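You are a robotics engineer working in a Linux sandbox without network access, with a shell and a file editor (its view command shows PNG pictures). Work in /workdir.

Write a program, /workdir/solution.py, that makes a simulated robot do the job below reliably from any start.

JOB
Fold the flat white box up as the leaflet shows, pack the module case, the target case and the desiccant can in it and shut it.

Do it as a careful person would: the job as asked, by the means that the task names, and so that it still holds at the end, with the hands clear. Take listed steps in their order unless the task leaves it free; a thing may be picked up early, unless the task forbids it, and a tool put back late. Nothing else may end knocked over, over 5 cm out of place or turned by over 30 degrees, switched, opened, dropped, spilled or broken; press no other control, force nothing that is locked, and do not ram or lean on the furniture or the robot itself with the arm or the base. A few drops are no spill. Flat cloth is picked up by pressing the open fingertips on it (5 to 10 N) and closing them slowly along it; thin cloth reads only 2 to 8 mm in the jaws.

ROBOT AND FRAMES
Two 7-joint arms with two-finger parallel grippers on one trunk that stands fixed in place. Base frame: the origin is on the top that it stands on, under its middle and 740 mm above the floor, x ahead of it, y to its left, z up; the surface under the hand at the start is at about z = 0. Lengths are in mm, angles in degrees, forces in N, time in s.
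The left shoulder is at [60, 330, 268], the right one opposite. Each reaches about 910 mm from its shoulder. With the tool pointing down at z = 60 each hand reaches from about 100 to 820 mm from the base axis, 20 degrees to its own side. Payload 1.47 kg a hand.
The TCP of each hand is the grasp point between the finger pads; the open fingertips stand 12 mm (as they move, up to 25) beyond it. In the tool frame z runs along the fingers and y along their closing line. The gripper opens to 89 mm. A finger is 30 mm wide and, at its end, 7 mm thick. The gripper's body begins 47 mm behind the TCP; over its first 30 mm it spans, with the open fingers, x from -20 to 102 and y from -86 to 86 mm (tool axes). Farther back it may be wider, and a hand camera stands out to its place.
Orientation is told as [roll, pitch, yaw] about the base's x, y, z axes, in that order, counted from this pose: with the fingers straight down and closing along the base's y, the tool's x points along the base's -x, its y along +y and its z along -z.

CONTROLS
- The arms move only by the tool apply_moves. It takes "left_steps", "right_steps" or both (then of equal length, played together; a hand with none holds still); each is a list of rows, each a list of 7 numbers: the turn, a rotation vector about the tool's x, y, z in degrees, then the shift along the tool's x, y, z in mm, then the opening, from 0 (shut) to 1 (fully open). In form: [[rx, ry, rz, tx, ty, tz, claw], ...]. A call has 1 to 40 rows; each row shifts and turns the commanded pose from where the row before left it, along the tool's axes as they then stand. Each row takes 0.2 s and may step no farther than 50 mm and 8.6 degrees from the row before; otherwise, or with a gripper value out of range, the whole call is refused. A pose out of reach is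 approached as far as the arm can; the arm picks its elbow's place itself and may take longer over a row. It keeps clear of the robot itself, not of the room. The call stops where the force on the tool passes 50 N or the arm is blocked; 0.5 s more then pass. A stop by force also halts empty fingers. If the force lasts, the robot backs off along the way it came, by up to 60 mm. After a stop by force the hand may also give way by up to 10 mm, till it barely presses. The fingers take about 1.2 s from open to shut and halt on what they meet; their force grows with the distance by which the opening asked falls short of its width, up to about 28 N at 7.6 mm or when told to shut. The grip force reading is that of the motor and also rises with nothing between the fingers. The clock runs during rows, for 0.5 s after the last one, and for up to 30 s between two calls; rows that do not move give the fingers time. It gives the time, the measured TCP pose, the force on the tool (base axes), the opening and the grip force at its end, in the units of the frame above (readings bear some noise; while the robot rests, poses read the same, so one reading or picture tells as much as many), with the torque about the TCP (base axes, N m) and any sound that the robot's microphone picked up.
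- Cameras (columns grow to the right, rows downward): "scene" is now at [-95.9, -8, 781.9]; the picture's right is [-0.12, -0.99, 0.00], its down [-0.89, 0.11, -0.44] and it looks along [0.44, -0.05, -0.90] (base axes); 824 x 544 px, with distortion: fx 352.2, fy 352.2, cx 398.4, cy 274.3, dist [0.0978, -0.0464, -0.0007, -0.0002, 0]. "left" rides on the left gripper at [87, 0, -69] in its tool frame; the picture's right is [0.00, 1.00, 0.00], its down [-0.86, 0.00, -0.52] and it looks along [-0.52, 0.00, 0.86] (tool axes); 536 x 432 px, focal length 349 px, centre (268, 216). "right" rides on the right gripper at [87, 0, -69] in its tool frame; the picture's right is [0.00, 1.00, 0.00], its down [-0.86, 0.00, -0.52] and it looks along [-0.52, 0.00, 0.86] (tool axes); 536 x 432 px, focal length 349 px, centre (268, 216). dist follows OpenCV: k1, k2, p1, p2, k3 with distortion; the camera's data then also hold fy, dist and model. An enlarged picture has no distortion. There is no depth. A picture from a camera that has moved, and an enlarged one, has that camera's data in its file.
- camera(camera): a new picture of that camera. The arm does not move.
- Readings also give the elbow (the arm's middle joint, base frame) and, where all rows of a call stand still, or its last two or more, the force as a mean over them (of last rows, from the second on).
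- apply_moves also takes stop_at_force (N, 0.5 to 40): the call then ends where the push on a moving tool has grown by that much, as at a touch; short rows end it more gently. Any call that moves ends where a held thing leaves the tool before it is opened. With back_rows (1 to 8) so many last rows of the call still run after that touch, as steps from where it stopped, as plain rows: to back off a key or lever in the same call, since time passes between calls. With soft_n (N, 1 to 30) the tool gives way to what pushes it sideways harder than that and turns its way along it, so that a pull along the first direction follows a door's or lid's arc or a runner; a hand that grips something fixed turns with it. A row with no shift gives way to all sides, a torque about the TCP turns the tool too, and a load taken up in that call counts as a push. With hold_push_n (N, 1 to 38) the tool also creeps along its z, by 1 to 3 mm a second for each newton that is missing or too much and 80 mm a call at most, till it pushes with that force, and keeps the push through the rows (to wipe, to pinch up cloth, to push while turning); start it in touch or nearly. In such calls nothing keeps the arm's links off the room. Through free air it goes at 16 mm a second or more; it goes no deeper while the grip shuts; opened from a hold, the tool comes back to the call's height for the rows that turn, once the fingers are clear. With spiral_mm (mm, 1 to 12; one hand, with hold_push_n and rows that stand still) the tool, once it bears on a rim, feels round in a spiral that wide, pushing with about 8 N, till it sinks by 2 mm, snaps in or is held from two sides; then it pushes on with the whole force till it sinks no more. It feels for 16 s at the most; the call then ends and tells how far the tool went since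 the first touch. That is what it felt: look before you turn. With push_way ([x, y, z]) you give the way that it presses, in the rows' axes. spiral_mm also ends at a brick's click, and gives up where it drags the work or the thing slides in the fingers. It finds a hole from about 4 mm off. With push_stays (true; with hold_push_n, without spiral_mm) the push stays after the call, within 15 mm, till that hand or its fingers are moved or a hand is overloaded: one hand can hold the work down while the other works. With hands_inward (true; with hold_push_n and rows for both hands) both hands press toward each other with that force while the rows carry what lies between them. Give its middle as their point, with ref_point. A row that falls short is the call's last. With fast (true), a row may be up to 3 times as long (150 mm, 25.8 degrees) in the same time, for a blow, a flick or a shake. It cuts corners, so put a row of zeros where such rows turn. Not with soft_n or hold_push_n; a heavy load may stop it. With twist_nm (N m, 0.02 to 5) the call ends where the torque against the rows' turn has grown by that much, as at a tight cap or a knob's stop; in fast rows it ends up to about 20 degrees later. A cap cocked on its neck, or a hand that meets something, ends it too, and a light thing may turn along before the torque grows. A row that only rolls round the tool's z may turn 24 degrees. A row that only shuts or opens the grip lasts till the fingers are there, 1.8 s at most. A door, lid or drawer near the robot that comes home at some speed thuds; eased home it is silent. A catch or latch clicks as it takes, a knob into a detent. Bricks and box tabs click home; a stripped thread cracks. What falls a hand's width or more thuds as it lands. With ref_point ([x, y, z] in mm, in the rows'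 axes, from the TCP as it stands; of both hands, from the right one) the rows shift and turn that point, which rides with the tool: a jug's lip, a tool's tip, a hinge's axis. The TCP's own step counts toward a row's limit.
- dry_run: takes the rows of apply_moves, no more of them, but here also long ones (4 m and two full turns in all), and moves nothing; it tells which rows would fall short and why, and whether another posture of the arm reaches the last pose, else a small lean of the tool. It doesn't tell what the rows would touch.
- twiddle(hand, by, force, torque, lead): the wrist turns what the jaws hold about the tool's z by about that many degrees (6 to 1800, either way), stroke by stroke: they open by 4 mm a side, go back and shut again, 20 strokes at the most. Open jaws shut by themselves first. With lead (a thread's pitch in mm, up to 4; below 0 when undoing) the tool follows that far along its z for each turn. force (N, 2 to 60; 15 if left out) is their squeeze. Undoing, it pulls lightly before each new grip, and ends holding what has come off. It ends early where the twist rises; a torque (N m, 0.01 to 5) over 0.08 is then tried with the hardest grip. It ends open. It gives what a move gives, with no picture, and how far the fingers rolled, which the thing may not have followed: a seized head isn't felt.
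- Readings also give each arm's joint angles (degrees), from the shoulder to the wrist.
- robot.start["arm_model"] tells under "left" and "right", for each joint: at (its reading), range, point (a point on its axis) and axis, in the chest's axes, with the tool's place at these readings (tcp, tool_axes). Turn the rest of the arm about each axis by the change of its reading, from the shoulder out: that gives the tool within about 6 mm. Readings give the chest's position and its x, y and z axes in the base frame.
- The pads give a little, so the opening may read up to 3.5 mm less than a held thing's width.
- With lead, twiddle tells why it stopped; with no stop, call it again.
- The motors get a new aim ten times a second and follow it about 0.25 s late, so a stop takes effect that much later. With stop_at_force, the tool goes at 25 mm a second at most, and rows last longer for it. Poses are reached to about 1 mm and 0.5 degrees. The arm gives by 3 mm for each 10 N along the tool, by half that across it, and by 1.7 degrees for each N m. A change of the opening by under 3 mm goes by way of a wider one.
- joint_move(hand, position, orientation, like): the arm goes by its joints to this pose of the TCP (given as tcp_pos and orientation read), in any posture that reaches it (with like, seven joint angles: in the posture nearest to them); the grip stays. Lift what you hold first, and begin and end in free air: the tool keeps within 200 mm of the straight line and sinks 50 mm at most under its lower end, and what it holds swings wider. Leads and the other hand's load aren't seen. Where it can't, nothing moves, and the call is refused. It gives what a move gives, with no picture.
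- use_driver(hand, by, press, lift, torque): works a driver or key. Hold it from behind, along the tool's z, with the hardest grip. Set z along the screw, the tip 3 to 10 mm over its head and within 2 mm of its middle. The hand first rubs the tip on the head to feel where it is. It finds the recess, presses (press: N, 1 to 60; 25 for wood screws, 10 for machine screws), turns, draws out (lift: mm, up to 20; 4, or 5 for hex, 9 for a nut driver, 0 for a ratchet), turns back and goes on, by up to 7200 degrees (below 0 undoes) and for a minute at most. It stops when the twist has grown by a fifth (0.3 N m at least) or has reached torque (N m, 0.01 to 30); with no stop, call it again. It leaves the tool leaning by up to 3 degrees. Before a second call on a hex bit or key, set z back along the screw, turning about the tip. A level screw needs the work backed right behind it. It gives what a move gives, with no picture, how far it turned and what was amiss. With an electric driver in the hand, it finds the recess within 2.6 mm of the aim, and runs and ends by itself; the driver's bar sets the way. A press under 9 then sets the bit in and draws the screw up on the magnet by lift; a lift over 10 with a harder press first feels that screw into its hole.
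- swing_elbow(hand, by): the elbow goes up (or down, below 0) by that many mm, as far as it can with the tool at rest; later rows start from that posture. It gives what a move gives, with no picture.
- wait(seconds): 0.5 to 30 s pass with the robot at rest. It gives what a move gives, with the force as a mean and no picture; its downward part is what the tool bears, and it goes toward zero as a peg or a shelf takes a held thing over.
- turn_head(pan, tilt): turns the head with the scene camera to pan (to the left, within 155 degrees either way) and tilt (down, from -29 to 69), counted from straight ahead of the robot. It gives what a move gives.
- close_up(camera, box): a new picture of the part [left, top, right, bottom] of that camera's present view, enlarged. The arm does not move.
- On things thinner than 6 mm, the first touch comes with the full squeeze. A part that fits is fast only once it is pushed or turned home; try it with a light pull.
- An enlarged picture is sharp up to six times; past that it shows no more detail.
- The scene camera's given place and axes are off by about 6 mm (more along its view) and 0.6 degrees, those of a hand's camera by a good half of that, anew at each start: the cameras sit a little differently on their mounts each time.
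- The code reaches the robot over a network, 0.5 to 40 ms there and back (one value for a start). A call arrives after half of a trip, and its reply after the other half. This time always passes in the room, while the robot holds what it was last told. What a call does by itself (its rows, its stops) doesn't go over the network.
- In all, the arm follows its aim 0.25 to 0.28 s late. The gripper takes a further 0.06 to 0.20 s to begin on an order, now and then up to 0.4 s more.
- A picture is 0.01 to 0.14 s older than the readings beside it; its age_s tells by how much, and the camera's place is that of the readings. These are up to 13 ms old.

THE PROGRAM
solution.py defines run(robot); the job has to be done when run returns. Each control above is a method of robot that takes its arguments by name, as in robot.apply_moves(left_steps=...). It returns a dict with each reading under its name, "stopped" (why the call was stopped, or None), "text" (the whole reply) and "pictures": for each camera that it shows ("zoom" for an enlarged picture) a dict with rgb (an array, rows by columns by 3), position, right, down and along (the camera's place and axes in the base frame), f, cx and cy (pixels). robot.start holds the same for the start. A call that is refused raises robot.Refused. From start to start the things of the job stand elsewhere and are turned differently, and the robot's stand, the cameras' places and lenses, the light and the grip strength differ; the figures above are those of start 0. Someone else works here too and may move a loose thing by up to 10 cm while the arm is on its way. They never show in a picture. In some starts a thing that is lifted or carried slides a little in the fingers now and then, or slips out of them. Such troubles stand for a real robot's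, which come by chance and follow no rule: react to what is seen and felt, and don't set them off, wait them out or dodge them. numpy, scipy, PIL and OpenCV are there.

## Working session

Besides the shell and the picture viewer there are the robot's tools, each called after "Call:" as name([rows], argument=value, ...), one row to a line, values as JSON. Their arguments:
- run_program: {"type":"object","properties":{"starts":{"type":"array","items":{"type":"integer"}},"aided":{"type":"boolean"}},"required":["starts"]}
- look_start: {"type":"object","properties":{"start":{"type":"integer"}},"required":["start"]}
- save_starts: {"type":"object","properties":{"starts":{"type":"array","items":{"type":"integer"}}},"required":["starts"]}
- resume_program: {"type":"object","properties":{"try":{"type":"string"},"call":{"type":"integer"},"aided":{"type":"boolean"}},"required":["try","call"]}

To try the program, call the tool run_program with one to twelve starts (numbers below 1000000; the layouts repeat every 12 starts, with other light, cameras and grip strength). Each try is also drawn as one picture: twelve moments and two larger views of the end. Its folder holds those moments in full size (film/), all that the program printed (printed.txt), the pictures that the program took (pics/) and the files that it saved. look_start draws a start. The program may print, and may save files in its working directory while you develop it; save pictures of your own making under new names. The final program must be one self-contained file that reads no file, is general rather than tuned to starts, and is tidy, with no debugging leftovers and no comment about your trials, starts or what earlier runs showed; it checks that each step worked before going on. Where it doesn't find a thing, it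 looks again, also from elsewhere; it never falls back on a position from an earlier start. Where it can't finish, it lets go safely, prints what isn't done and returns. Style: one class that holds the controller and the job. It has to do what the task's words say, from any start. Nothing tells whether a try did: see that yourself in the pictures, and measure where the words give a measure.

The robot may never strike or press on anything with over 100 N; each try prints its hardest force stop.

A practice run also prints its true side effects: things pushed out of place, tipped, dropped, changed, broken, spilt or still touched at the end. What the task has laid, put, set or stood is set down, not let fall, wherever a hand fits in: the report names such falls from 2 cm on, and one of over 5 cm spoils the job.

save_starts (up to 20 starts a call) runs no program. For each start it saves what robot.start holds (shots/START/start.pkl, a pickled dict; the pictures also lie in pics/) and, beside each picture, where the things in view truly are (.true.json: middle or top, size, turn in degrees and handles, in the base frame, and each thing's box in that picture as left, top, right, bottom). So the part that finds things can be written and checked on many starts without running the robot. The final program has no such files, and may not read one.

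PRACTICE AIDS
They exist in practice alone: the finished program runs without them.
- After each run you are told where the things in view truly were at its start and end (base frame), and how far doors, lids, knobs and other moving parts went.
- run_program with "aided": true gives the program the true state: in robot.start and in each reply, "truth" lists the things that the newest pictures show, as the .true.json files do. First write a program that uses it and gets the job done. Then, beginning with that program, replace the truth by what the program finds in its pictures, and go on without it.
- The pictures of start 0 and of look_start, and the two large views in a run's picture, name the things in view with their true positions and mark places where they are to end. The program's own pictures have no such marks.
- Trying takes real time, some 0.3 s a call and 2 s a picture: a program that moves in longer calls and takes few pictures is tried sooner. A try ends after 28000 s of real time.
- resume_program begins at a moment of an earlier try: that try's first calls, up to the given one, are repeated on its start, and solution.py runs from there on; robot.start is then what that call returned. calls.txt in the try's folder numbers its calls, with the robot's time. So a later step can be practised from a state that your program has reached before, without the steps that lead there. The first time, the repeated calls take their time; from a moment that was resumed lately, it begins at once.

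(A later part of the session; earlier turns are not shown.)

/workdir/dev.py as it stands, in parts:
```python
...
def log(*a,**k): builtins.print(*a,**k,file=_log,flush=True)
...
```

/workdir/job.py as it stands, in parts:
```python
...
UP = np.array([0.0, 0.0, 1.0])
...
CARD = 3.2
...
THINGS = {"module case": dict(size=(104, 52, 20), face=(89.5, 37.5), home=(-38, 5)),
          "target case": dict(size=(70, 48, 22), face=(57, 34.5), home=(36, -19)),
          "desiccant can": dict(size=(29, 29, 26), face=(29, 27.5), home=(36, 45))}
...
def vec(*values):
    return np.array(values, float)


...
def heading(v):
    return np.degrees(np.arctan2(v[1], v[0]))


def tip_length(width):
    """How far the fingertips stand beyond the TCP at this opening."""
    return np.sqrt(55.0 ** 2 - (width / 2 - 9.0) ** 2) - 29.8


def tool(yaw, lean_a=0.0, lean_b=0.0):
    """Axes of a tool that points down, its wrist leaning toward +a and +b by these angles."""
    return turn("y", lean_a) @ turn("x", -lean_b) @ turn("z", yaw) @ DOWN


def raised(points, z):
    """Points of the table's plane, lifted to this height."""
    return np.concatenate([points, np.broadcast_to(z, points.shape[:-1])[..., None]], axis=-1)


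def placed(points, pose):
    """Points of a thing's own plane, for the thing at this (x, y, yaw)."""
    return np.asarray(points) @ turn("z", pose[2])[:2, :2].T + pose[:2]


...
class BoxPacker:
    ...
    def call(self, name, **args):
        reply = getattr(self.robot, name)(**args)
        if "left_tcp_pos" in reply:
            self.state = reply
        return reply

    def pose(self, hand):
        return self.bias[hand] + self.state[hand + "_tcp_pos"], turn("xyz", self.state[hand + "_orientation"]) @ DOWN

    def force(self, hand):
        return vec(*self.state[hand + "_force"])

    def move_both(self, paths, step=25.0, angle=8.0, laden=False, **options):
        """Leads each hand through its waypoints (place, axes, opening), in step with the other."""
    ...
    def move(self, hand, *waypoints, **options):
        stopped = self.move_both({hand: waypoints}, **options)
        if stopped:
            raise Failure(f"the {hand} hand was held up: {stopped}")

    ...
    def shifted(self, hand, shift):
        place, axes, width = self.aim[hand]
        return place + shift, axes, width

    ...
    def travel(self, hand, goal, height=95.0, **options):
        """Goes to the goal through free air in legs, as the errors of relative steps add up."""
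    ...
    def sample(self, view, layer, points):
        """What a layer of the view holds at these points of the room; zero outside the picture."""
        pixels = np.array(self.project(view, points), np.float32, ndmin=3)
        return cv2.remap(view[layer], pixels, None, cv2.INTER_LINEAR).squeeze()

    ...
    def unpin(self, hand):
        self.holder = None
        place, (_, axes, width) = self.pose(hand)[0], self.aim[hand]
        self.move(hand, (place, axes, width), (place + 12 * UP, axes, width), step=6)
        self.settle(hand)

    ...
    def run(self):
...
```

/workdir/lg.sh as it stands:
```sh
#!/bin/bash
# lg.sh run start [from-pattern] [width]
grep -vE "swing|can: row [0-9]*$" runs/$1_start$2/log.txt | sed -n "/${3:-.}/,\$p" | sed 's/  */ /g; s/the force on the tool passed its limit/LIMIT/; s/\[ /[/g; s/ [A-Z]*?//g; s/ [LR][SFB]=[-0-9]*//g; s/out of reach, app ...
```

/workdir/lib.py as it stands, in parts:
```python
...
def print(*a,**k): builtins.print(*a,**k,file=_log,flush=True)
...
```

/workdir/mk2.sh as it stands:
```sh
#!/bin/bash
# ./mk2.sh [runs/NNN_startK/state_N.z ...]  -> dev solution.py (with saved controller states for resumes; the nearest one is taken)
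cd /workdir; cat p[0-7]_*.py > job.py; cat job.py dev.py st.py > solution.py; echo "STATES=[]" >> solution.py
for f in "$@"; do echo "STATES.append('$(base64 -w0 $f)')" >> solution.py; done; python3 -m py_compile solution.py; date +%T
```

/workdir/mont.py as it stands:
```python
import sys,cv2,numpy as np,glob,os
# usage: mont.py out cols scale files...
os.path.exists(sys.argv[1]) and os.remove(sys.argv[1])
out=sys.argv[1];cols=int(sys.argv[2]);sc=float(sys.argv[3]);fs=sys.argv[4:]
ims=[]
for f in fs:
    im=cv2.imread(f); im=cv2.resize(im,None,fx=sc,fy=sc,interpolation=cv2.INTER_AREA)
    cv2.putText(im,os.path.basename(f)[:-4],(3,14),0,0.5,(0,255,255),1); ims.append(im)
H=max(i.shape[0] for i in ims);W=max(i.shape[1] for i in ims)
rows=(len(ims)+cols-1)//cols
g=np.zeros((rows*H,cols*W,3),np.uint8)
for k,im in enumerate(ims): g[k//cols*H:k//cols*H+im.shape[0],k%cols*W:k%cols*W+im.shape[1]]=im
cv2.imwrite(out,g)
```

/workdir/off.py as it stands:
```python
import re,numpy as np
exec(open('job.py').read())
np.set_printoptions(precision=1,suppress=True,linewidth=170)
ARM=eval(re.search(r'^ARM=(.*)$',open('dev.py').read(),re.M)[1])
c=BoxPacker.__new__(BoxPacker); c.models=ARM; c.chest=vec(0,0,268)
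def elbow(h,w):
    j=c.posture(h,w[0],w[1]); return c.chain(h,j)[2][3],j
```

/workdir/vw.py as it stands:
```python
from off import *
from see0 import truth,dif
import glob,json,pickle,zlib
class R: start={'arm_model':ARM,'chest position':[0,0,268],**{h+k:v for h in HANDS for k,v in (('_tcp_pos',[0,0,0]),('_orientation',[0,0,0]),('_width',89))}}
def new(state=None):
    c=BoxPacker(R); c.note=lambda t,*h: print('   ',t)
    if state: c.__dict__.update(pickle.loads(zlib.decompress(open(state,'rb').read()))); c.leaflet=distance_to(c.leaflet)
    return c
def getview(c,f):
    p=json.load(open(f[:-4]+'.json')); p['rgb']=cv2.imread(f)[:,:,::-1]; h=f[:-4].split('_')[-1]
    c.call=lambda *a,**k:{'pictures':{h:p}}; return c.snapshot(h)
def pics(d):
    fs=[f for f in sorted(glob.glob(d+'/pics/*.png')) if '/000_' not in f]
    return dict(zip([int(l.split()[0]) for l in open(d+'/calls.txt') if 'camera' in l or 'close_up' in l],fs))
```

```bash
cd /workdir && ls runs/060_start25/state_* | head -20 | tr '\n' ' '; cat > st.py <<'E'
def stage(c):
    h='right'
    def n(t): log(t,c.force(h),c.pose(h)[0]-c.aim[h][0],c.state[h+'_moment'],c.state[h+'_orientation'],c.state[h+'_width'])
    def wp(z,ax,w=0.0): return vec(240,-104,z)-ax[:,2]*tip_length(w),ax,w
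    def waits(k):
        F=[]
        for _ in range(k): c.call('wait',seconds=1); F.append(round(c.force(h)[2]))
        log('  waits',F,c.force(h))
    def up(ax,w=0.0): c.unpin(h); c.move(h,wp(15,ax,w),step=8)
    for lean in (-12,-5):
        ax=tool(180,0,lean); log('== lean',lean)
        c.travel(h,wp(15,ax),60)
        for rep in range(2):
            c.move(h,wp(CARD,ax),step=3); d=np.zeros(3)
            for _ in range(9):
                ex=c.force(h)-24*UP
                s=np.clip(ex*(0.3,0.3,0.18),-3,3); d+=s
                if c.move_both({h:[c.shifted(h,s)]*4},1): log('stopped'); break
                n(f'A {d}')
            waits(6); up(ax)
    ax=tool(180,0,-12)
    c.move(h,wp(15,ax),wp(CARD,ax),step=3); c.move_both({h:[wp(CARD-6,ax)]},0.7); n('B'); waits(10); up(ax)
    c.move(h,wp(CARD,ax),step=3); c.move_both({h:[wp(CARD-3,ax)]},0.7); c.move_both({h:[c.aim[h]]*8},hold_push_n=24); n('C'); waits(10); up(ax)
    c.move(h,wp(CARD+1,ax),step=3); c.move_both({h:[wp(CARD-10,ax)]},0.5,stop_at_force=22); n('D'); waits(6); up(ax)
E
./mk2.sh $(ls runs/060_start25/state_5?.z | tail -1)
```

```text
runs/060_start25/state_0.z runs/060_start25/state_335.z runs/060_start25/state_365.z runs/060_start25/state_398.z runs/060_start25/state_423.z runs/060_start25/state_436.z runs/060_start25/state_486.z runs/060_start25/state_500.z runs/060_start25/state_51.z runs/060_start25/state_554.z runs/060_start25/state_675.z 22:48:10
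```

Call:
resume_program(try="060_start25", call=51)

```text
start 25: the program ran to its end; ended at 229 s after 116 calls; force stops 2, the hardest at 58 N; side effects: none; picture: runs/061_start25/film.png
truly, at the start (base frame, mm): flat white box middle [175.0, -138.0, 2.0], turned 37.0 degrees; module case middle [255.0, -563.0, 10.0], turned 169.0 degrees; flat white box inside top [174.0, -137.0, 3.0], turned 37.0 degrees; target case middle [280.0, -410.0, 11.0], turned -169.0 degrees; desiccant can middle [579.0, -316.0, 14.0], turned 58.0 degrees; leaflet middle [503.0, -39.0, 133.0], turned -87.0 degrees; flat white box right front ear middle [321.0, -156.0, 2.0], turned to 0.0 degrees (shut 90.0, open 0.0); flat white box right side middle [260.0, -74.0, 2.0], turned to 0.0 degrees (shut 90.0, open 0.0); test socket middle [100.0, -979.0, 6.0], turned -95.0 degrees; flat white box right back ear middle [199.0, 6.0, 2.0], turned to 0.0 degrees (shut 90.0, open 0.0); test socket middle [182.0, -979.0, 6.0], turned -84.0 degrees; flat white box front wall middle [236.0, -219.0, 2.0], turned to -0.0 degrees (shut 90.0, open 0.0); flat white box wall top middle [250.0, -237.0, 2.0], turned to 0.0 degrees (shut 90.0, open 0.0); flat white box inner wall middle [263.0, -255.0, 2.0], turned to 0.0 degrees (shut 90.0, open 0.0); hex key middle [499.0, -352.0, 1.0], turned -78.0 degrees
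truly, at the end (base frame, mm): flat white box middle [175.0, -138.0, 2.0], turned 37.0 degrees; module case middle [255.0, -563.0, 10.0], turned 169.0 degrees; flat white box inside top [174.0, -137.0, 3.0], turned 37.0 degrees; target case middle [280.0, -410.0, 11.0], turned -169.0 degrees; desiccant can middle [579.0, -316.0, 14.0], turned 58.0 degrees; flat white box right side middle [260.0, -74.0, 2.0], turned to 0.2 degrees (shut 90.0, open 0.0); flat white box right front ear middle [322.0, -156.0, 2.0], turned to 0.0 degrees (shut 90.0, open 0.0); flat white box front wall middle [237.0, -219.0, 2.0], turned to 0.1 degrees (shut 90.0, open 0.0); flat white box right back ear middle [199.0, 6.0, 2.0], turned to 0.2 degrees (shut 90.0, open 0.0); flat white box wall top middle [250.0, -237.0, 2.0], turned to -0.0 degrees (shut 90.0, open 0.0); flat white box back wall middle [114.0, -57.0, 2.0], turned to 0.0 degrees (shut 90.0, open 0.0); flat white box inner wall middle [264.0, -255.0, 2.0], turned to -0.0 degrees (shut 90.0, open 0.0); flat white box left side middle [91.0, -202.0, 2.0], turned to 0.0 degrees (shut 90.0, open 0.0); flat white box left front ear middle [153.0, -284.0, 2.0], turned to -0.0 degrees (shut 90.0, open 0.0); flat white box left back ear middle [30.0, -122.0, 2.0], turned to 0.0 degrees (shut 90.0, open 0.0); flat white box right lid wing middle [132.0, 80.0, 2.0], turned to 0.0 degrees (shut 90.0, open 0.0)
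truly, parts that move: flat white box right front ear turns from 90 (shut) to 0 (open) degrees: 0 at the start, 0 to 0 on the way, 0 at the end; flat white box right side turns from 90 (shut) to 0 (open) degrees: 0 at the start, 0 to 0.2 on the way, 0.2 at the end; flat white box right back ear turns from 90 (shut) to 0 (open) degrees: 0 at the start, 0 to 0.2 on the way, 0.2 at the end; flat white box front wall turns from 90 (shut) to 0 (open) degrees: -0 at the start, -0 to 0.1 on the way, 0.1 at the end; flat white box wall top turns from 90 (shut) to 0 (open) degrees: 0 at the start, 0 to 0 on the way, -0 at the end; flat white box inner wall turns from 90 (shut) to 0 (open) degrees: 0 at the start, 0 to 0 on the way, -0 at the end; flat white box left front ear turns from 90 (shut) to 0 (open) degrees: 0 at the start, 0 to 0 on the way, -0 at the end; flat white box back wall turns from 90 (shut) to 0 (open) degrees: -0 at the start, -0 to 0.1 on the way, 0 at the end
```

```bash
cd /workdir; grep -v swing runs/061*/log.txt | sed 's/  */ /g; s/\[ /[/g' | cut -c1-120 | awk '/^A/{sub(/\] \[-?[0-9.]+, .*/,"]")} {print}'
```

```text
== lean -12
A [-0.9 -0.6 -2.7] [-1.6 -3.2 15.1] [1.5 0.6 2.3]
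A [-1.4 -1.5 -4.3] [-2.8 -4. 19. ] [2. 1.4 3.8]
A [-2.2 -2.7 -5.2] [-2. -1.4 19.6] [2.8 2.5 4.7]
A [-2.9 -3.1 -6. ] [0.7 -3.3 21.3] [3.3 3. 5.5]
A [-2.6 -4.1 -6.5] [-3.3 3.1 21.4] [3.2 3.9 5.9]
A [-3.6 -3.2 -7. ] [-4.3 -4. 32.8] [4.2 3. 6.2]
A [-4.9 -4.4 -5.4] [5.6 2. 12.7] [5.3 4.1 5.1]
A [-3.2 -3.8 -7.4] [-4.1 -4.2 31.7] [3.8 3.5 6.7]
A [-4.5 -5.1 -6. ] [1.2 5.2 15.3] [4.9 4.6 5.6]
 waits [15, 16, 15, 16, 17, 17] [1.4 4.9 17.1]
A [-0.7 0. -3. ] [-4. -9.9 27.6] [1.3 -0.4 2.4]
A [-1.9 -3. -2.4] [1.1 -5.2 15.3] [2.4 2.6 1.9]
A [-1.6 -4.5 -3.9] [-0.4 3.5 9.6] [2.1 3.8 3.8]
A [-1.7 -3.5 -6.5] [-9.2 -5.2 31.7] [2.4 2.8 5.9]
A [-4.4 -5. -5.1] [0.5 0.9 16. ] [5. 4.2 4.7]
A [-4.3 -4.8 -6.6] [-0.6 -3.1 23.4] [4.9 4. 6. ]
A [-4.5 -5.7 -6.7] [-0.1 2. 20. ] [5. 4.8 6.2]
A [-4.5 -5.1 -7.4] [-2.6 -5.9 34.6] [5.1 4.4 6.8]
A [-5.3 -6.9 -5.5] [4.6 3.9 12.1] [5.4 5.5 5.5]
 waits [12, 11, 13, 13, 13, 12] [3.8 2.8 12.3]
== lean -5
A [0.1 0.1 -3. ] [-2.4 -2.4 6.4] [-0.7 0.2 2.8]
A [-0.7 -0.6 -6. ] [-1. -4.6 14.7] [0.1 1.2 5.5]
A [-1. -2. -7.7] [-1.2 -2.5 14.6] [0.3 2.5 7.2]
A [-1.3 -2.7 -9.4] [-3.3 -4.1 23. ] [0.6 3.3 8.8]
A [-2.3 -4. -9.5] [-1.1 -1. 19.8] [1.6 4.4 9.1]
A [-2.6 -4.3 -10.3] [-1.4 -1.4 22.2] [1.9 4.7 9.7]
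A [-3.1 -4.7 -10.6] [-1.2 -0.5 21.6] [2.4 5.1 10.1]
A [-3.4 -4.8 -11.1] [-2.5 -0.4 24.5] [2.7 5.3 10.5]
A [-4.2 -5. -11. ] [1.7 -0.5 24.2] [3.4 5.3 10.4]
 waits [23, 23, 23, 23, 23, 24] [0.4 -1.3 24. ]
A [-0.2 -0. -3. ] [0.5 -1.4 5.2] [-1. 0.5 2.6]
A [-0.1 -0.4 -6. ] [-4.1 -2.7 15.1] [-1. 0.9 5.2]
A [-1.3 -1.3 -7.6] [-4.3 -3. 16.8] [0.2 1.7 6.8]
A [-2.6 -2.2 -8.9] [-1.3 -2.8 18.2] [1.4 2.6 8.1]
A [-3. -3. -9.9] [-2.8 1.5 18.9] [1.8 3.2 9.2]
A [-3.8 -2.5 -10.9] [1.5 -3.8 22.2] [2.6 2.9 10. ]
A [-3.4 -3.7 -11.2] [-2.1 -1.9 21.9] [2.2 4. 10.3]
A [-4. -4.3 -11.6] [-3.7 -2.5 26.4] [2.8 4.6 10.7]
A [-5.1 -5. -11.1] [0.9 1.6 19.6] [3.9 5.1 10.4]
 waits [20, 21, 21, 20, 21, 20] [1. 1.2 20.4]
 <130> stopped in row 9 (right hand): the force on the tool passed its limit at 58 N 
B [0.2 0.8 1.8] [0. 0. 0.] [-0.04, -0.04, 0.02] [-11.9, -0.3, 179.8] 0.1
 waits [0, 0, 0, 0, 0, 0, -1, 0, 0, 0] [0. 0. -0.4]
 <145> stopped in row 3 (right hand): the force on the tool passed its limit at 53 N 
C [-2.1 -2.5 6.3] [0. 0. 0.] [-0.04, 0.01, -0.03] [-12.1, -0.3, 180.0] 0.1
 waits [6, 6, 7, 7, 5, 6, 6, 6, 6, 6] [-1. -0.8 6. ]
D [-1.4 -1.5 5.5] [0. 0. 0.] [-0.02, 0.03, -0.02] [-12.2, -0.3, 179.9] 0.1
 waits [5, 5, 4, 4, 4, 4] [-0.6 1.6 4.1]
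END 167
```

```bash
cd /workdir && ./lg.sh 060 29 "STEP crease_roll" 250 | sed '/STEP crease_back/,$d' | grep -vE "edge|squeeze" | sed 's/TROUBLE \(.\{20\}\).* l at/TROUBLE \1 l at/' | cut -c1-175 | head -24; echo; grep -hE "\] (low|raise|STEP lock)" runs/060_start*/log.txt | sed 's/  */ /g; s/ [A-Z]*?//g; s/ [LR][SB]=[-0-9]*//g' | cut -c1-130 | awk 'NR<=30'
```

```text
[448 705s] STEP crease_roll () | [246, 17, 2] -1.0 0
[450 708s] pin 2 l at[10.1 26.2 2.9] F[-0.7 1.5 24.2] w0.0 | [246, 17, 1] -1.0 0
[464 731s] lifted r at[11.5 -138.3 40.8] F[-2.9 -7. 7.5] w0.0 | WT=57 IW=14 [246, 18, 1] -1.0 0
[465 732s] rest | WT=25 [246, 18, 1] -1.0 0
[468 741s] low r at[8.1 -121.7 10.1] F[0.2 -7.1 2. ] w0.0 | FW=6 WT=123 IW=6 [246, 18, 1] -1.0 0
[470 747s] STEP raise_front () | WT=70 [246, 18, 1] -1.0 0
[474 753s] pin 4 l at[10.2 26.7 2.9] F[-2.1 0.6 25.5] w0.0 | WT=70 [246, 18, 1] -1.0 0
[479 763s] pinched the inner wall r at[0.7 -122.3 20.5] F[-1. 1.8 -0.1] w5.5 | WT=79 IW=3 [246, 18, 1] -1.0 0
 <480> stopped in row 6 (right hand): the held thing left the tool; the commanded pose is now the measured one
[481 768s] raise r at[-0.1 -101.1 55.6] F[0.9 -5. -0.5] w3.0 | FW=39 WT=69 IW=-2 [245, 18, 2] -1.0 0
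 <485> stopped in row 12 (left hand): LIMIT at 50 N 
[485 777s] TROUBLE the right hand was h l at[10.3 26.6 4.2] F[0.6 2.1 2.7] w5.1 r at[-0.8 -116.2 23. ] F[-0.1 -0.3 -1. ] w0.0 | FW=15 WT=74 [246, 34, 2] -1.0 0
[499 795s] located [245.6 35.5 -1.2] 1.00 | [246, 36, 2] -1.0 0
[503 798s] located [245.4 35.5 -1.2] 1.00 | [246, 36, 2] -1.0 0
[513 809s] pinched the side r at[88.3 39.5 12.3] F[0.4 -0.4 0.7] w2.7 | FW=14 WT=71 [245, 36, 2] -1.0 0
[515 812s] carried r at[88.9 40. 29.7] F[-0.6 0.4 0.3] w2.7 | FW=14 WT=71 [245, 18, 11] 0.0 5
[526 823s] located [243.5 16.6 -0. ] 1.00 | [244, 17, 2] 0.0 0
[545 850s] pin 8 l at[11.8 25.4 2.7] F[0.5 2.3 25.8] w0.0 | FW=14 WT=71 [244, 17, 1] 0.0 0
[554 863s] pinched the inner wall r at[0.4 -121.6 22.1] F[-0.2 3. -0.4] w4.8 | FW=14 WT=69 IW=2 [244, 17, 1] 0.0 0
 <555> stopped in row 6 (right hand): the held thing left the tool; the commanded pose is now the measured one
[556 867s] raise r at[-0.5 -99.7 56. ] F[0. -4.4 -1.9] w2.6 | FW=52 WT=54 IW=-4 [244, 17, 3] 0.0 1
[560 878s] bent l at[12.3 26. 3.9] F[-0.2 2. 5.1] w0.0 r at[-0.5 -89.1 33.8] F[-6.5 -6.5 21.5] w0.0 | FW=84 WT=93 IW=-4 [244, 20, 2] -1.0 0
[562 886s] after r at[-0.1 -122. 17.4] F[0.5 -6.2 6.2] w0.0 | FW=29 WT=109 [244, 20, 2] -1.0 0
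[562 886s] STEP lock_front () | FW=29 WT=109 [244, 20, 2] -1.0 0

[329 536s] low r at[ 24.1 -118.9 10.6] F[-0.2 0.3 0.3] w0.2 | LF=83 RF=84 [228, 17, 1] 0.0 0
[345 564s] low r at[ 25.5 -121.7 11.3] F[ 0.5 -6.7 1.4] w0.2 | LF=83 RF=84 FW=6 WT=120 IW=9 [228, 17, 1] 0.0 0
[353 581s] raise r at[ 0. -97.4 53.9] F[-1.3 0.7 -8.2] w2.8 | LF=83 RF=84 FW=58 WT=43 [228, 17, 2] 0.0 0
[359 599s] STEP lock_front () | LF=83 RF=84 FW=53 WT=58 IW=3 [228, 17, 1] 0.0 0
[421 661s] low r at[ 12.4 -121.9 11.9] F[ 1.9 -7.3 2.1] w0.0 | LF=86 RF=84 FW=9 WT=120 IW=6 [245, 18, 1] 0.0 0
[430 678s] raise r at[ -0.7 -95.6 56.7] F[-1.7 0.5 -9. ] w2.9 | LF=86 RF=84 FW=59 WT=43 [245, 18, 3] 0.0 1
[436 696s] STEP lock_front () | LF=86 RF=84 FW=43 WT=93 [245, 18, 1] 0.0 0
[510 797s] low r at[ 11.8 -118.5 9.9] F[-0.9 0.5 0.5] w0.2 | LF=87 RF=82 [245, 16, 1] 0.0 0
[526 826s] low r at[ 11.8 -118.5 11.2] F[ 1.2 -0.7 0.6] w0.2 | LF=87 RF=82 [245, 17, 1] 0.0 0
[543 856s] low r at[ 12.7 -119.2 12.3] F[ 0.6 -0.2 -0.2] w0.2 | LF=87 RF=82 [244, 17, 1] 0.0 0
[590 924s] low r at[ 11.3 -123.1 10. ] F[ 1. -9.7 3.1] w0.1 | LF=87 RF=84 FW=6 WT=126 IW=6 [244, 17, 1] 0.0 0
[598 940s] raise r at[ 0.3 -97.6 55. ] F[ 0.2 -0.6 -7.1] w2.9 | LF=87 RF=82 FW=58 WT=45 IW=-2 [244, 17, 2] 0.0 0
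[604 959s] STEP lock_front () | LF=87 RF=82 FW=53 WT=61 [244, 17, 1] 0.0 0
[303 478s] low r at[ 9.2 -121.3 9.8] F[ 1. -8.5 1.6] w0.0 | LF=85 RF=84 FW=5 WT=127 IW=6 [245, 17, 1] -1.0 0
[314 502s] raise r at[ -1. -101.7 55.1] F[ 0.6 -4.6 -1.3] w3.1 | LF=85 RF=84 FW=42 WT=65 IW=-3 [245, 18, 2] -1.0 1
[320 520s] STEP lock_front () | LF=85 RF=84 FW=33 WT=73 [245, 29, 2] -1.0 0
[468 741s] low r at[ 8.1 -121.7 10.1] F[ 0.2 -7.1 2. ] w0.0 | LF=86 RF=82 FW=6 WT=123 IW=6 [246, 18, 1] -1.0 0
[481 768s] raise r at[ -0.1 -101.1 55.6] F[ 0.9 -5. -0.5] w3.0 | LF=86 RF=82 FW=39 WT=69 IW=-2 [245, 18, 2] -1.0 0
[556 867s] raise r at[ -0.5 -99.7 56. ] F[ 0. -4.4 -1.9] w2.6 | LF=86 RF=82 FW=52 WT=54 IW=-4 [244, 17, 3] 0.0 1
[562 886s] STEP lock_front () | LF=86 RF=82 FW=29 WT=109 [244, 20, 2] -1.0 0
[337 530s] low r at[ 7.9 -117.8 11. ] F[-0.2 0.8 -0.5] w0.0 | LF=84 RF=83 [246, 19, 1] 0.0 0
[355 561s] low r at[ 7. -122.9 10.3] F[-0.1 -7.6 2.1] w0.0 | LF=84 RF=83 FW=7 WT=124 IW=6 [246, 19, 1] 0.0 0
[366 582s] raise r at[ 0.3 -96.7 55.4] F[ 0.4 -0.3 -8.2] w2.9 | LF=84 RF=83 FW=59 WT=44 IW=-2 [246, 19, 2] 0.0 0
[372 600s] STEP lock_front () | LF=84 RF=83 FW=53 WT=59 [246, 19, 1] 0.0 0
[358 572s] low r at[ 8.9 -121.3 10.6] F[ 1. -7.4 1.4] w0.2 | LF=83 RF=84 FW=7 WT=124 IW=6 [245, 18, 1] 0.0 0
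[368 595s] raise r at[ -0.7 -100.2 55.2] F[ 2.2 -5.6 -0.9] w3.6 | LF=83 RF=84 FW=39 WT=68 IW=-3 [245, 19, 2] 0.0 0
[374 613s] STEP lock_front () | LF=83 RF=84 FW=29 WT=110 [245, 20, 2] 0.0 0
[417 673s] low r at[ 6.3 -122.3 9.3] F[-0.7 -8.7 3.1] w0.0 | LF=83 RF=83 FW=6 WT=124 IW=8 [248, 19, 1] 0.0 0
[426 690s] raise r at[ 0.5 -97.2 56.7] F[ 2.2 1.1 -8.3] w2.6 | LF=82 RF=82 FW=56 WT=44 [249, 19, 3] 0.0 1
[432 708s] STEP lock_front () | LF=82 RF=82 FW=52 WT=60 IW=3 [248, 20, 1] 0.0 0
```

```bash
cd /workdir && grep -h "work" runs/060_start*/log.txt | cut -c1-40 | tr '\n' ' '; echo; grep -vE "swing" runs/060_start28/log.txt | sed -n '/STEP lock_front/,$p' | sed 's/  */ /g; s/ [A-Z]*?//g; s/TROUBLE \(.\{20\}\).* l at/TROUBLE \1 l at/' | cut -c1-190 | head -14; grep -hE "\] (rolling)" runs/060_start*/log.txt | sed 's/  */ /g; s/ [A-Z]*?//g; s/ [LR][B]=[-0-9]*//g' | cut -c1-130
```

```text
[53 60s] work [228.  16.   0.] |  RF? FW [51 56s] work [244.  16.   0.] |  LW? RW [53 58s] work [244.  16.   0.] |  LF? RF [52 57s] work [244.  16.   0.] |  LID? L [53 58s] work [244.  16.   0.] |  LID? L [53 58s] work [244.  16.   0.] |  LID? L [53 59s] work [244.  16.   0.] |  LB? LW [53 60s] work [244.  16.   0.] |  LF? RF [53 59s] work [248.  16.   0.] |  LID? L [53 58s] work [248.  16.   0.] |  RF? WT [53 60s] work [240.   8.   0.] |  LID? L 
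[320 520s] STEP lock_front () | LS=78 RS=78 LF=85 RF=84 LB=84 RB=82 FW=33 WT=73 [245, 29, 2] -1.0 0
[329 532s] first l at[-3.5 83.5 35.6] F[-1.2 0.5 2. ] w88.7 | LS=78 RS=90 LF=85 RF=84 LB=84 RB=81 FW=33 WT=73 [245, 29, 2] -1.0 0
[330 534s] second l at[-0.1 82.9 29.7] F[0.7 1.5 3.2] w79.5 | LS=92 RS=90 LF=88 RF=85 LB=84 RB=82 FW=33 WT=73 [245, 29, 2] -1.0 0
[331 536s] held l at[ 0.1 82.8 29.6] F[-0.6 0.6 4.4] w80.0 | LS=92 RS=90 LF=88 RF=85 LB=84 RB=82 FW=33 WT=73 [245, 29, 2] -1.0 0
[333 543s] rolling r at[ 12.5 -66.9 34.2] F[-0.7 -4.4 17.5] w30.0 | LS=92 RS=91 LF=88 RF=88 LB=90 RB=87 FW=44 WT=114 IW=2 [246, 34, 2] -1.0 0
 <334> stopped in row 15 (right hand): the held thing left the tool; the commanded pose is now the measured one
[336 549s] pinched the rolled wall r at[ 10. -72.8 8.8] F[ 0.3 -3. 4.7] w0.0 | LS=80 RS=81 LF=94 RF=94 LB=84 RB=82 WT=150 IW=4 [245, 57, 2] -1.0 0
[336 549s] TROUBLE the rolled wall is n l at[-0. 83. 13.2] F[-0.1 -0.3 -0.3] w80.5 r at[ 10. -72.8 8.8] F[ 0.3 -3. 4.7] w0.0 | LS=80 RS=81 LF=94 RF=94 LB=84 RB=82 WT=150 IW=4 [245, 57, 2] -1
[348 566s] located [243.8 64.7 -1.7] 0.77 | RS=81 RF=84 LB=84 RB=82 [244, 64, 2] -2.0 0
[353 571s] located [244.2 64.8 -1.6] 1.00 | LS=80 RS=81 LF=85 RF=84 LB=84 RB=82 [244, 64, 2] -2.0 0
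[361 584s] first l at[-1.6 82.3 35.9] F[-0.2 0.2 2.4] w88.7 | LS=80 RS=91 LF=85 RF=84 LB=84 RB=84 FW=16 WT=87 [244, 64, 2] -2.0 0
[362 586s] second l at[ 2.1 82.9 31.3] F[-0.6 -0.6 1.6] w80.9 | LS=87 RS=90 LF=85 RF=84 LB=84 RB=82 FW=16 WT=87 [244, 64, 2] -2.0 0
[363 587s] held l at[ 2.2 82.7 30.3] F[ 0.6 -0.1 2.5] w80.9 | LS=88 RS=91 LF=85 RF=84 LB=84 RB=83 FW=16 WT=87 [244, 64, 2] -2.0 0
[365 594s] rolling r at[ 10.7 -70.9 30.9] F[-1.2 -8.9 12.6] w31.4 | LS=92 RS=92 LF=89 RF=89 LB=90 RB=89 FW=18 WT=128 [245, 70, 2] -1.0 0
[372 622s] rolling r at[ 25.7 -68.5 29.3] F[-2.7 -3.4 7.8] w28.4 | LS=91 RS=92 LF=90 RF=90 FW=88 WT=99 IW=22 [228, 17, 2] 0.0 0
[449 719s] rolling r at[ 9.9 -70.2 30.6] F[-0.9 -4.4 11.2] w29.7 | LS=92 RS=92 LF=89 RF=89 FW=84 WT=88 IW=35 [245, 18, 2] 0.0 0
[618 983s] rolling r at[ 11.8 -69.1 27.3] F[-1.4 -2.8 6.7] w29.0 | LS=92 RS=92 LF=90 RF=90 FW=88 WT=99 IW=24 [245, 17, 2] 0.0 0
[333 543s] rolling r at[ 12.5 -66.9 34.2] F[-0.7 -4.4 17.5] w30.0 | LS=92 RS=91 LF=88 RF=88 FW=44 WT=114 IW=2 [246, 34, 2] -1.0 0
[365 594s] rolling r at[ 10.7 -70.9 30.9] F[-1.2 -8.9 12.6] w31.4 | LS=92 RS=92 LF=89 RF=89 FW=18 WT=128 [245, 70, 2] -1.0 0
[393 643s] rolling r at[ 10.6 -69.5 28.2] F[ 0.2 -1.1 1.1] w28.0 | LS=92 RS=87 LF=96 RF=96 FW=17 WT=131 IW=4 [246, 86, 2] -1.0 0
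[575 909s] rolling r at[ 13.2 -69. 31.7] F[-0.9 -6. 10.7] w30.9 | LS=92 RS=90 LF=89 RF=90 FW=83 WT=87 IW=34 [245, 20, 2] -1.0 0
[385 623s] rolling r at[ 8.6 -70.8 30.6] F[-1.9 -4.7 9.7] w30.0 | LS=92 RS=92 LF=89 RF=89 FW=85 WT=90 IW=32 [246, 20, 2] 0.0 0
[387 636s] rolling r at[ 8.7 -68.7 31.4] F[-2.2 -5.9 11.8] w30.2 | LS=92 RS=90 LF=89 RF=90 FW=83 WT=86 IW=36 [245, 20, 2] 0.0 0
[445 730s] rolling r at[ 5.5 -68.9 29.7] F[-2.3 -3.4 8.1] w30.1 | LS=91 RS=92 LF=89 RF=89 FW=85 WT=91 IW=32 [249, 20, 2] 0.0 0
[388 637s] rolling r at[ 8.2 -71. 29.3] F[ 2.1 -7.8 7.3] w22.9 | LS=92 RS=91 LF=90 RF=90 FW=88 WT=99 IW=30 [249, 18, 2] 0.0 0
[363 597s] rolling r at[ 14.4 -69.1 30.2] F[-1.3 -4.2 8.4] w30.0 | LS=92 RS=91 LF=89 RF=89 FW=87 WT=99 IW=19 [242, 10, 2] -1.0 0
```

```bash
cd /workdir
cat > ih.py <<'E'
from vw import *
import re
fs=[]
for d in sorted(glob.glob('runs/0[56][05]_start*')):
    L=open(d+'/log.txt').read()
    if 'STEP pack' not in L: continue
    n0=int(re.search(r'\[(\d+) \d+s\] STEP pack',L)[1]); c=new(f'{d}/state_{n0}.z')
    F=sorted([f for f in glob.glob(d+'/pics/*.png') if '/000_' not in f],key=lambda f:int(f.split('/')[-1].split('_')[0]))
    P=dict(zip([int(l.split()[0]) for l in open(d+'/calls.txt') if 'camera' in l],F))
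    for m in re.finditer(r'\[(\d+) \d+s\] set r at\[([^\]]*)\].* w([\d.]+)',L):
        n=int(m[1]); w=float(m[3])
        if n<n0 or w<40 or n-2 not in P: continue
        name='module case' if w>50 else 'target case'; f=P[n-2]; v=getview(c,f)
        if abs(float(m[2].split()[1]))>80: continue
        length,width,height=THINGS[name]['size']
        x=-(-0.86*v['axes'][:,1]*-1+0.52*v['axes'][:,2]); z=-0.52*v['axes'][:,1]+0.86*v['axes'][:,2]
        tcp=v['eye']-87*x+69*z
        pose=vec(*tcp[:2],heading(-x)); s=np.arange(-30,80.)
        prof=0
        for y in (-1,1):
            pts=raised(placed(np.column_stack([-s,0*s+y*(width/2-4)]),pose),57)
            prof=prof+np.log(c.sample(v,'rgb',pts)[:,0])
        pts=raised(placed(np.column_stack([-s,0*s]),pose),57); r=c.sample(v,'rgb',pts)
        body=np.log(r[:,0]) if w>50 else np.log(r[:,0]/r[:,2])
        g=body[4:]-body[:-4]
        last=np.flatnonzero(g>0.4*g.max())[-1]
        print(d[-2:],name[:3],f'{s[2:-2][last]:.0f} {g.max():.2f} {g[max(0,last-4):].max():.2f}',re.search(name+r' at (\[.*?\])',L[m.end():]) and re.search(name+r' at (\[.*?\])',L[m.end():])[1],m[2]); fs.append(f)
import subprocess; subprocess.run(['python3','mont.py','m.png','6','0.4']+fs)
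E
python3 ih.py
```

```text
32 mod 58 2.11 2.11 [-38.6   5.4] -38.3   6.2  14.4
32 tar 42 0.94 0.94 [ 35.9 -20.1]  36.4 -18.2   9.1
24 mod 53 1.67 1.67 [-37.5   4.3] -38.1   4.6   8.5
24 tar 40 0.97 0.97 [ 38.7 -20.5]  38.3 -19.1  18. 
26 mod 54 1.35 1.35 [-38.8   4.4] -37.4   4.8   9.6
26 tar 37 0.60 0.60 [ 35.7 -19.5]  36.6 -19.2  10. 
29 mod 53 1.32 1.32 [-38.7   3. ] -38.9   3.4   8.9
29 tar 35 1.01 1.01 [ 36.5 -19.4]  36.2 -19.6   9. 
30 mod -5 2.19 2.19 None -40.    5.   12.6
31 mod 55 1.59 1.59 [-38.1   2. ] -38.5   4.2   9.7
31 tar 32 0.80 0.80 [ 36.2 -19.6]  36.7 -18.7  11.8
33 mod 54 1.68 1.68 [-37.3   3.9] -38.7   5.    9.6
33 tar 36 0.82 0.82 [ 37.3 -20.6]  36.2 -19.3   9.1
34 mod 54 1.76 1.76 [-38.3   4.2] -37.5   5.    8.4
34 tar 38 1.05 1.05 [ 35.4 -20.5]  36.3 -18.6   7.6
35 mod 52 1.23 1.23 [-37.9   5.9] -37.3   3.6   9.4
35 tar 36 0.68 0.68 [ 35.  -18.5]  35.6 -19.    8.7
```

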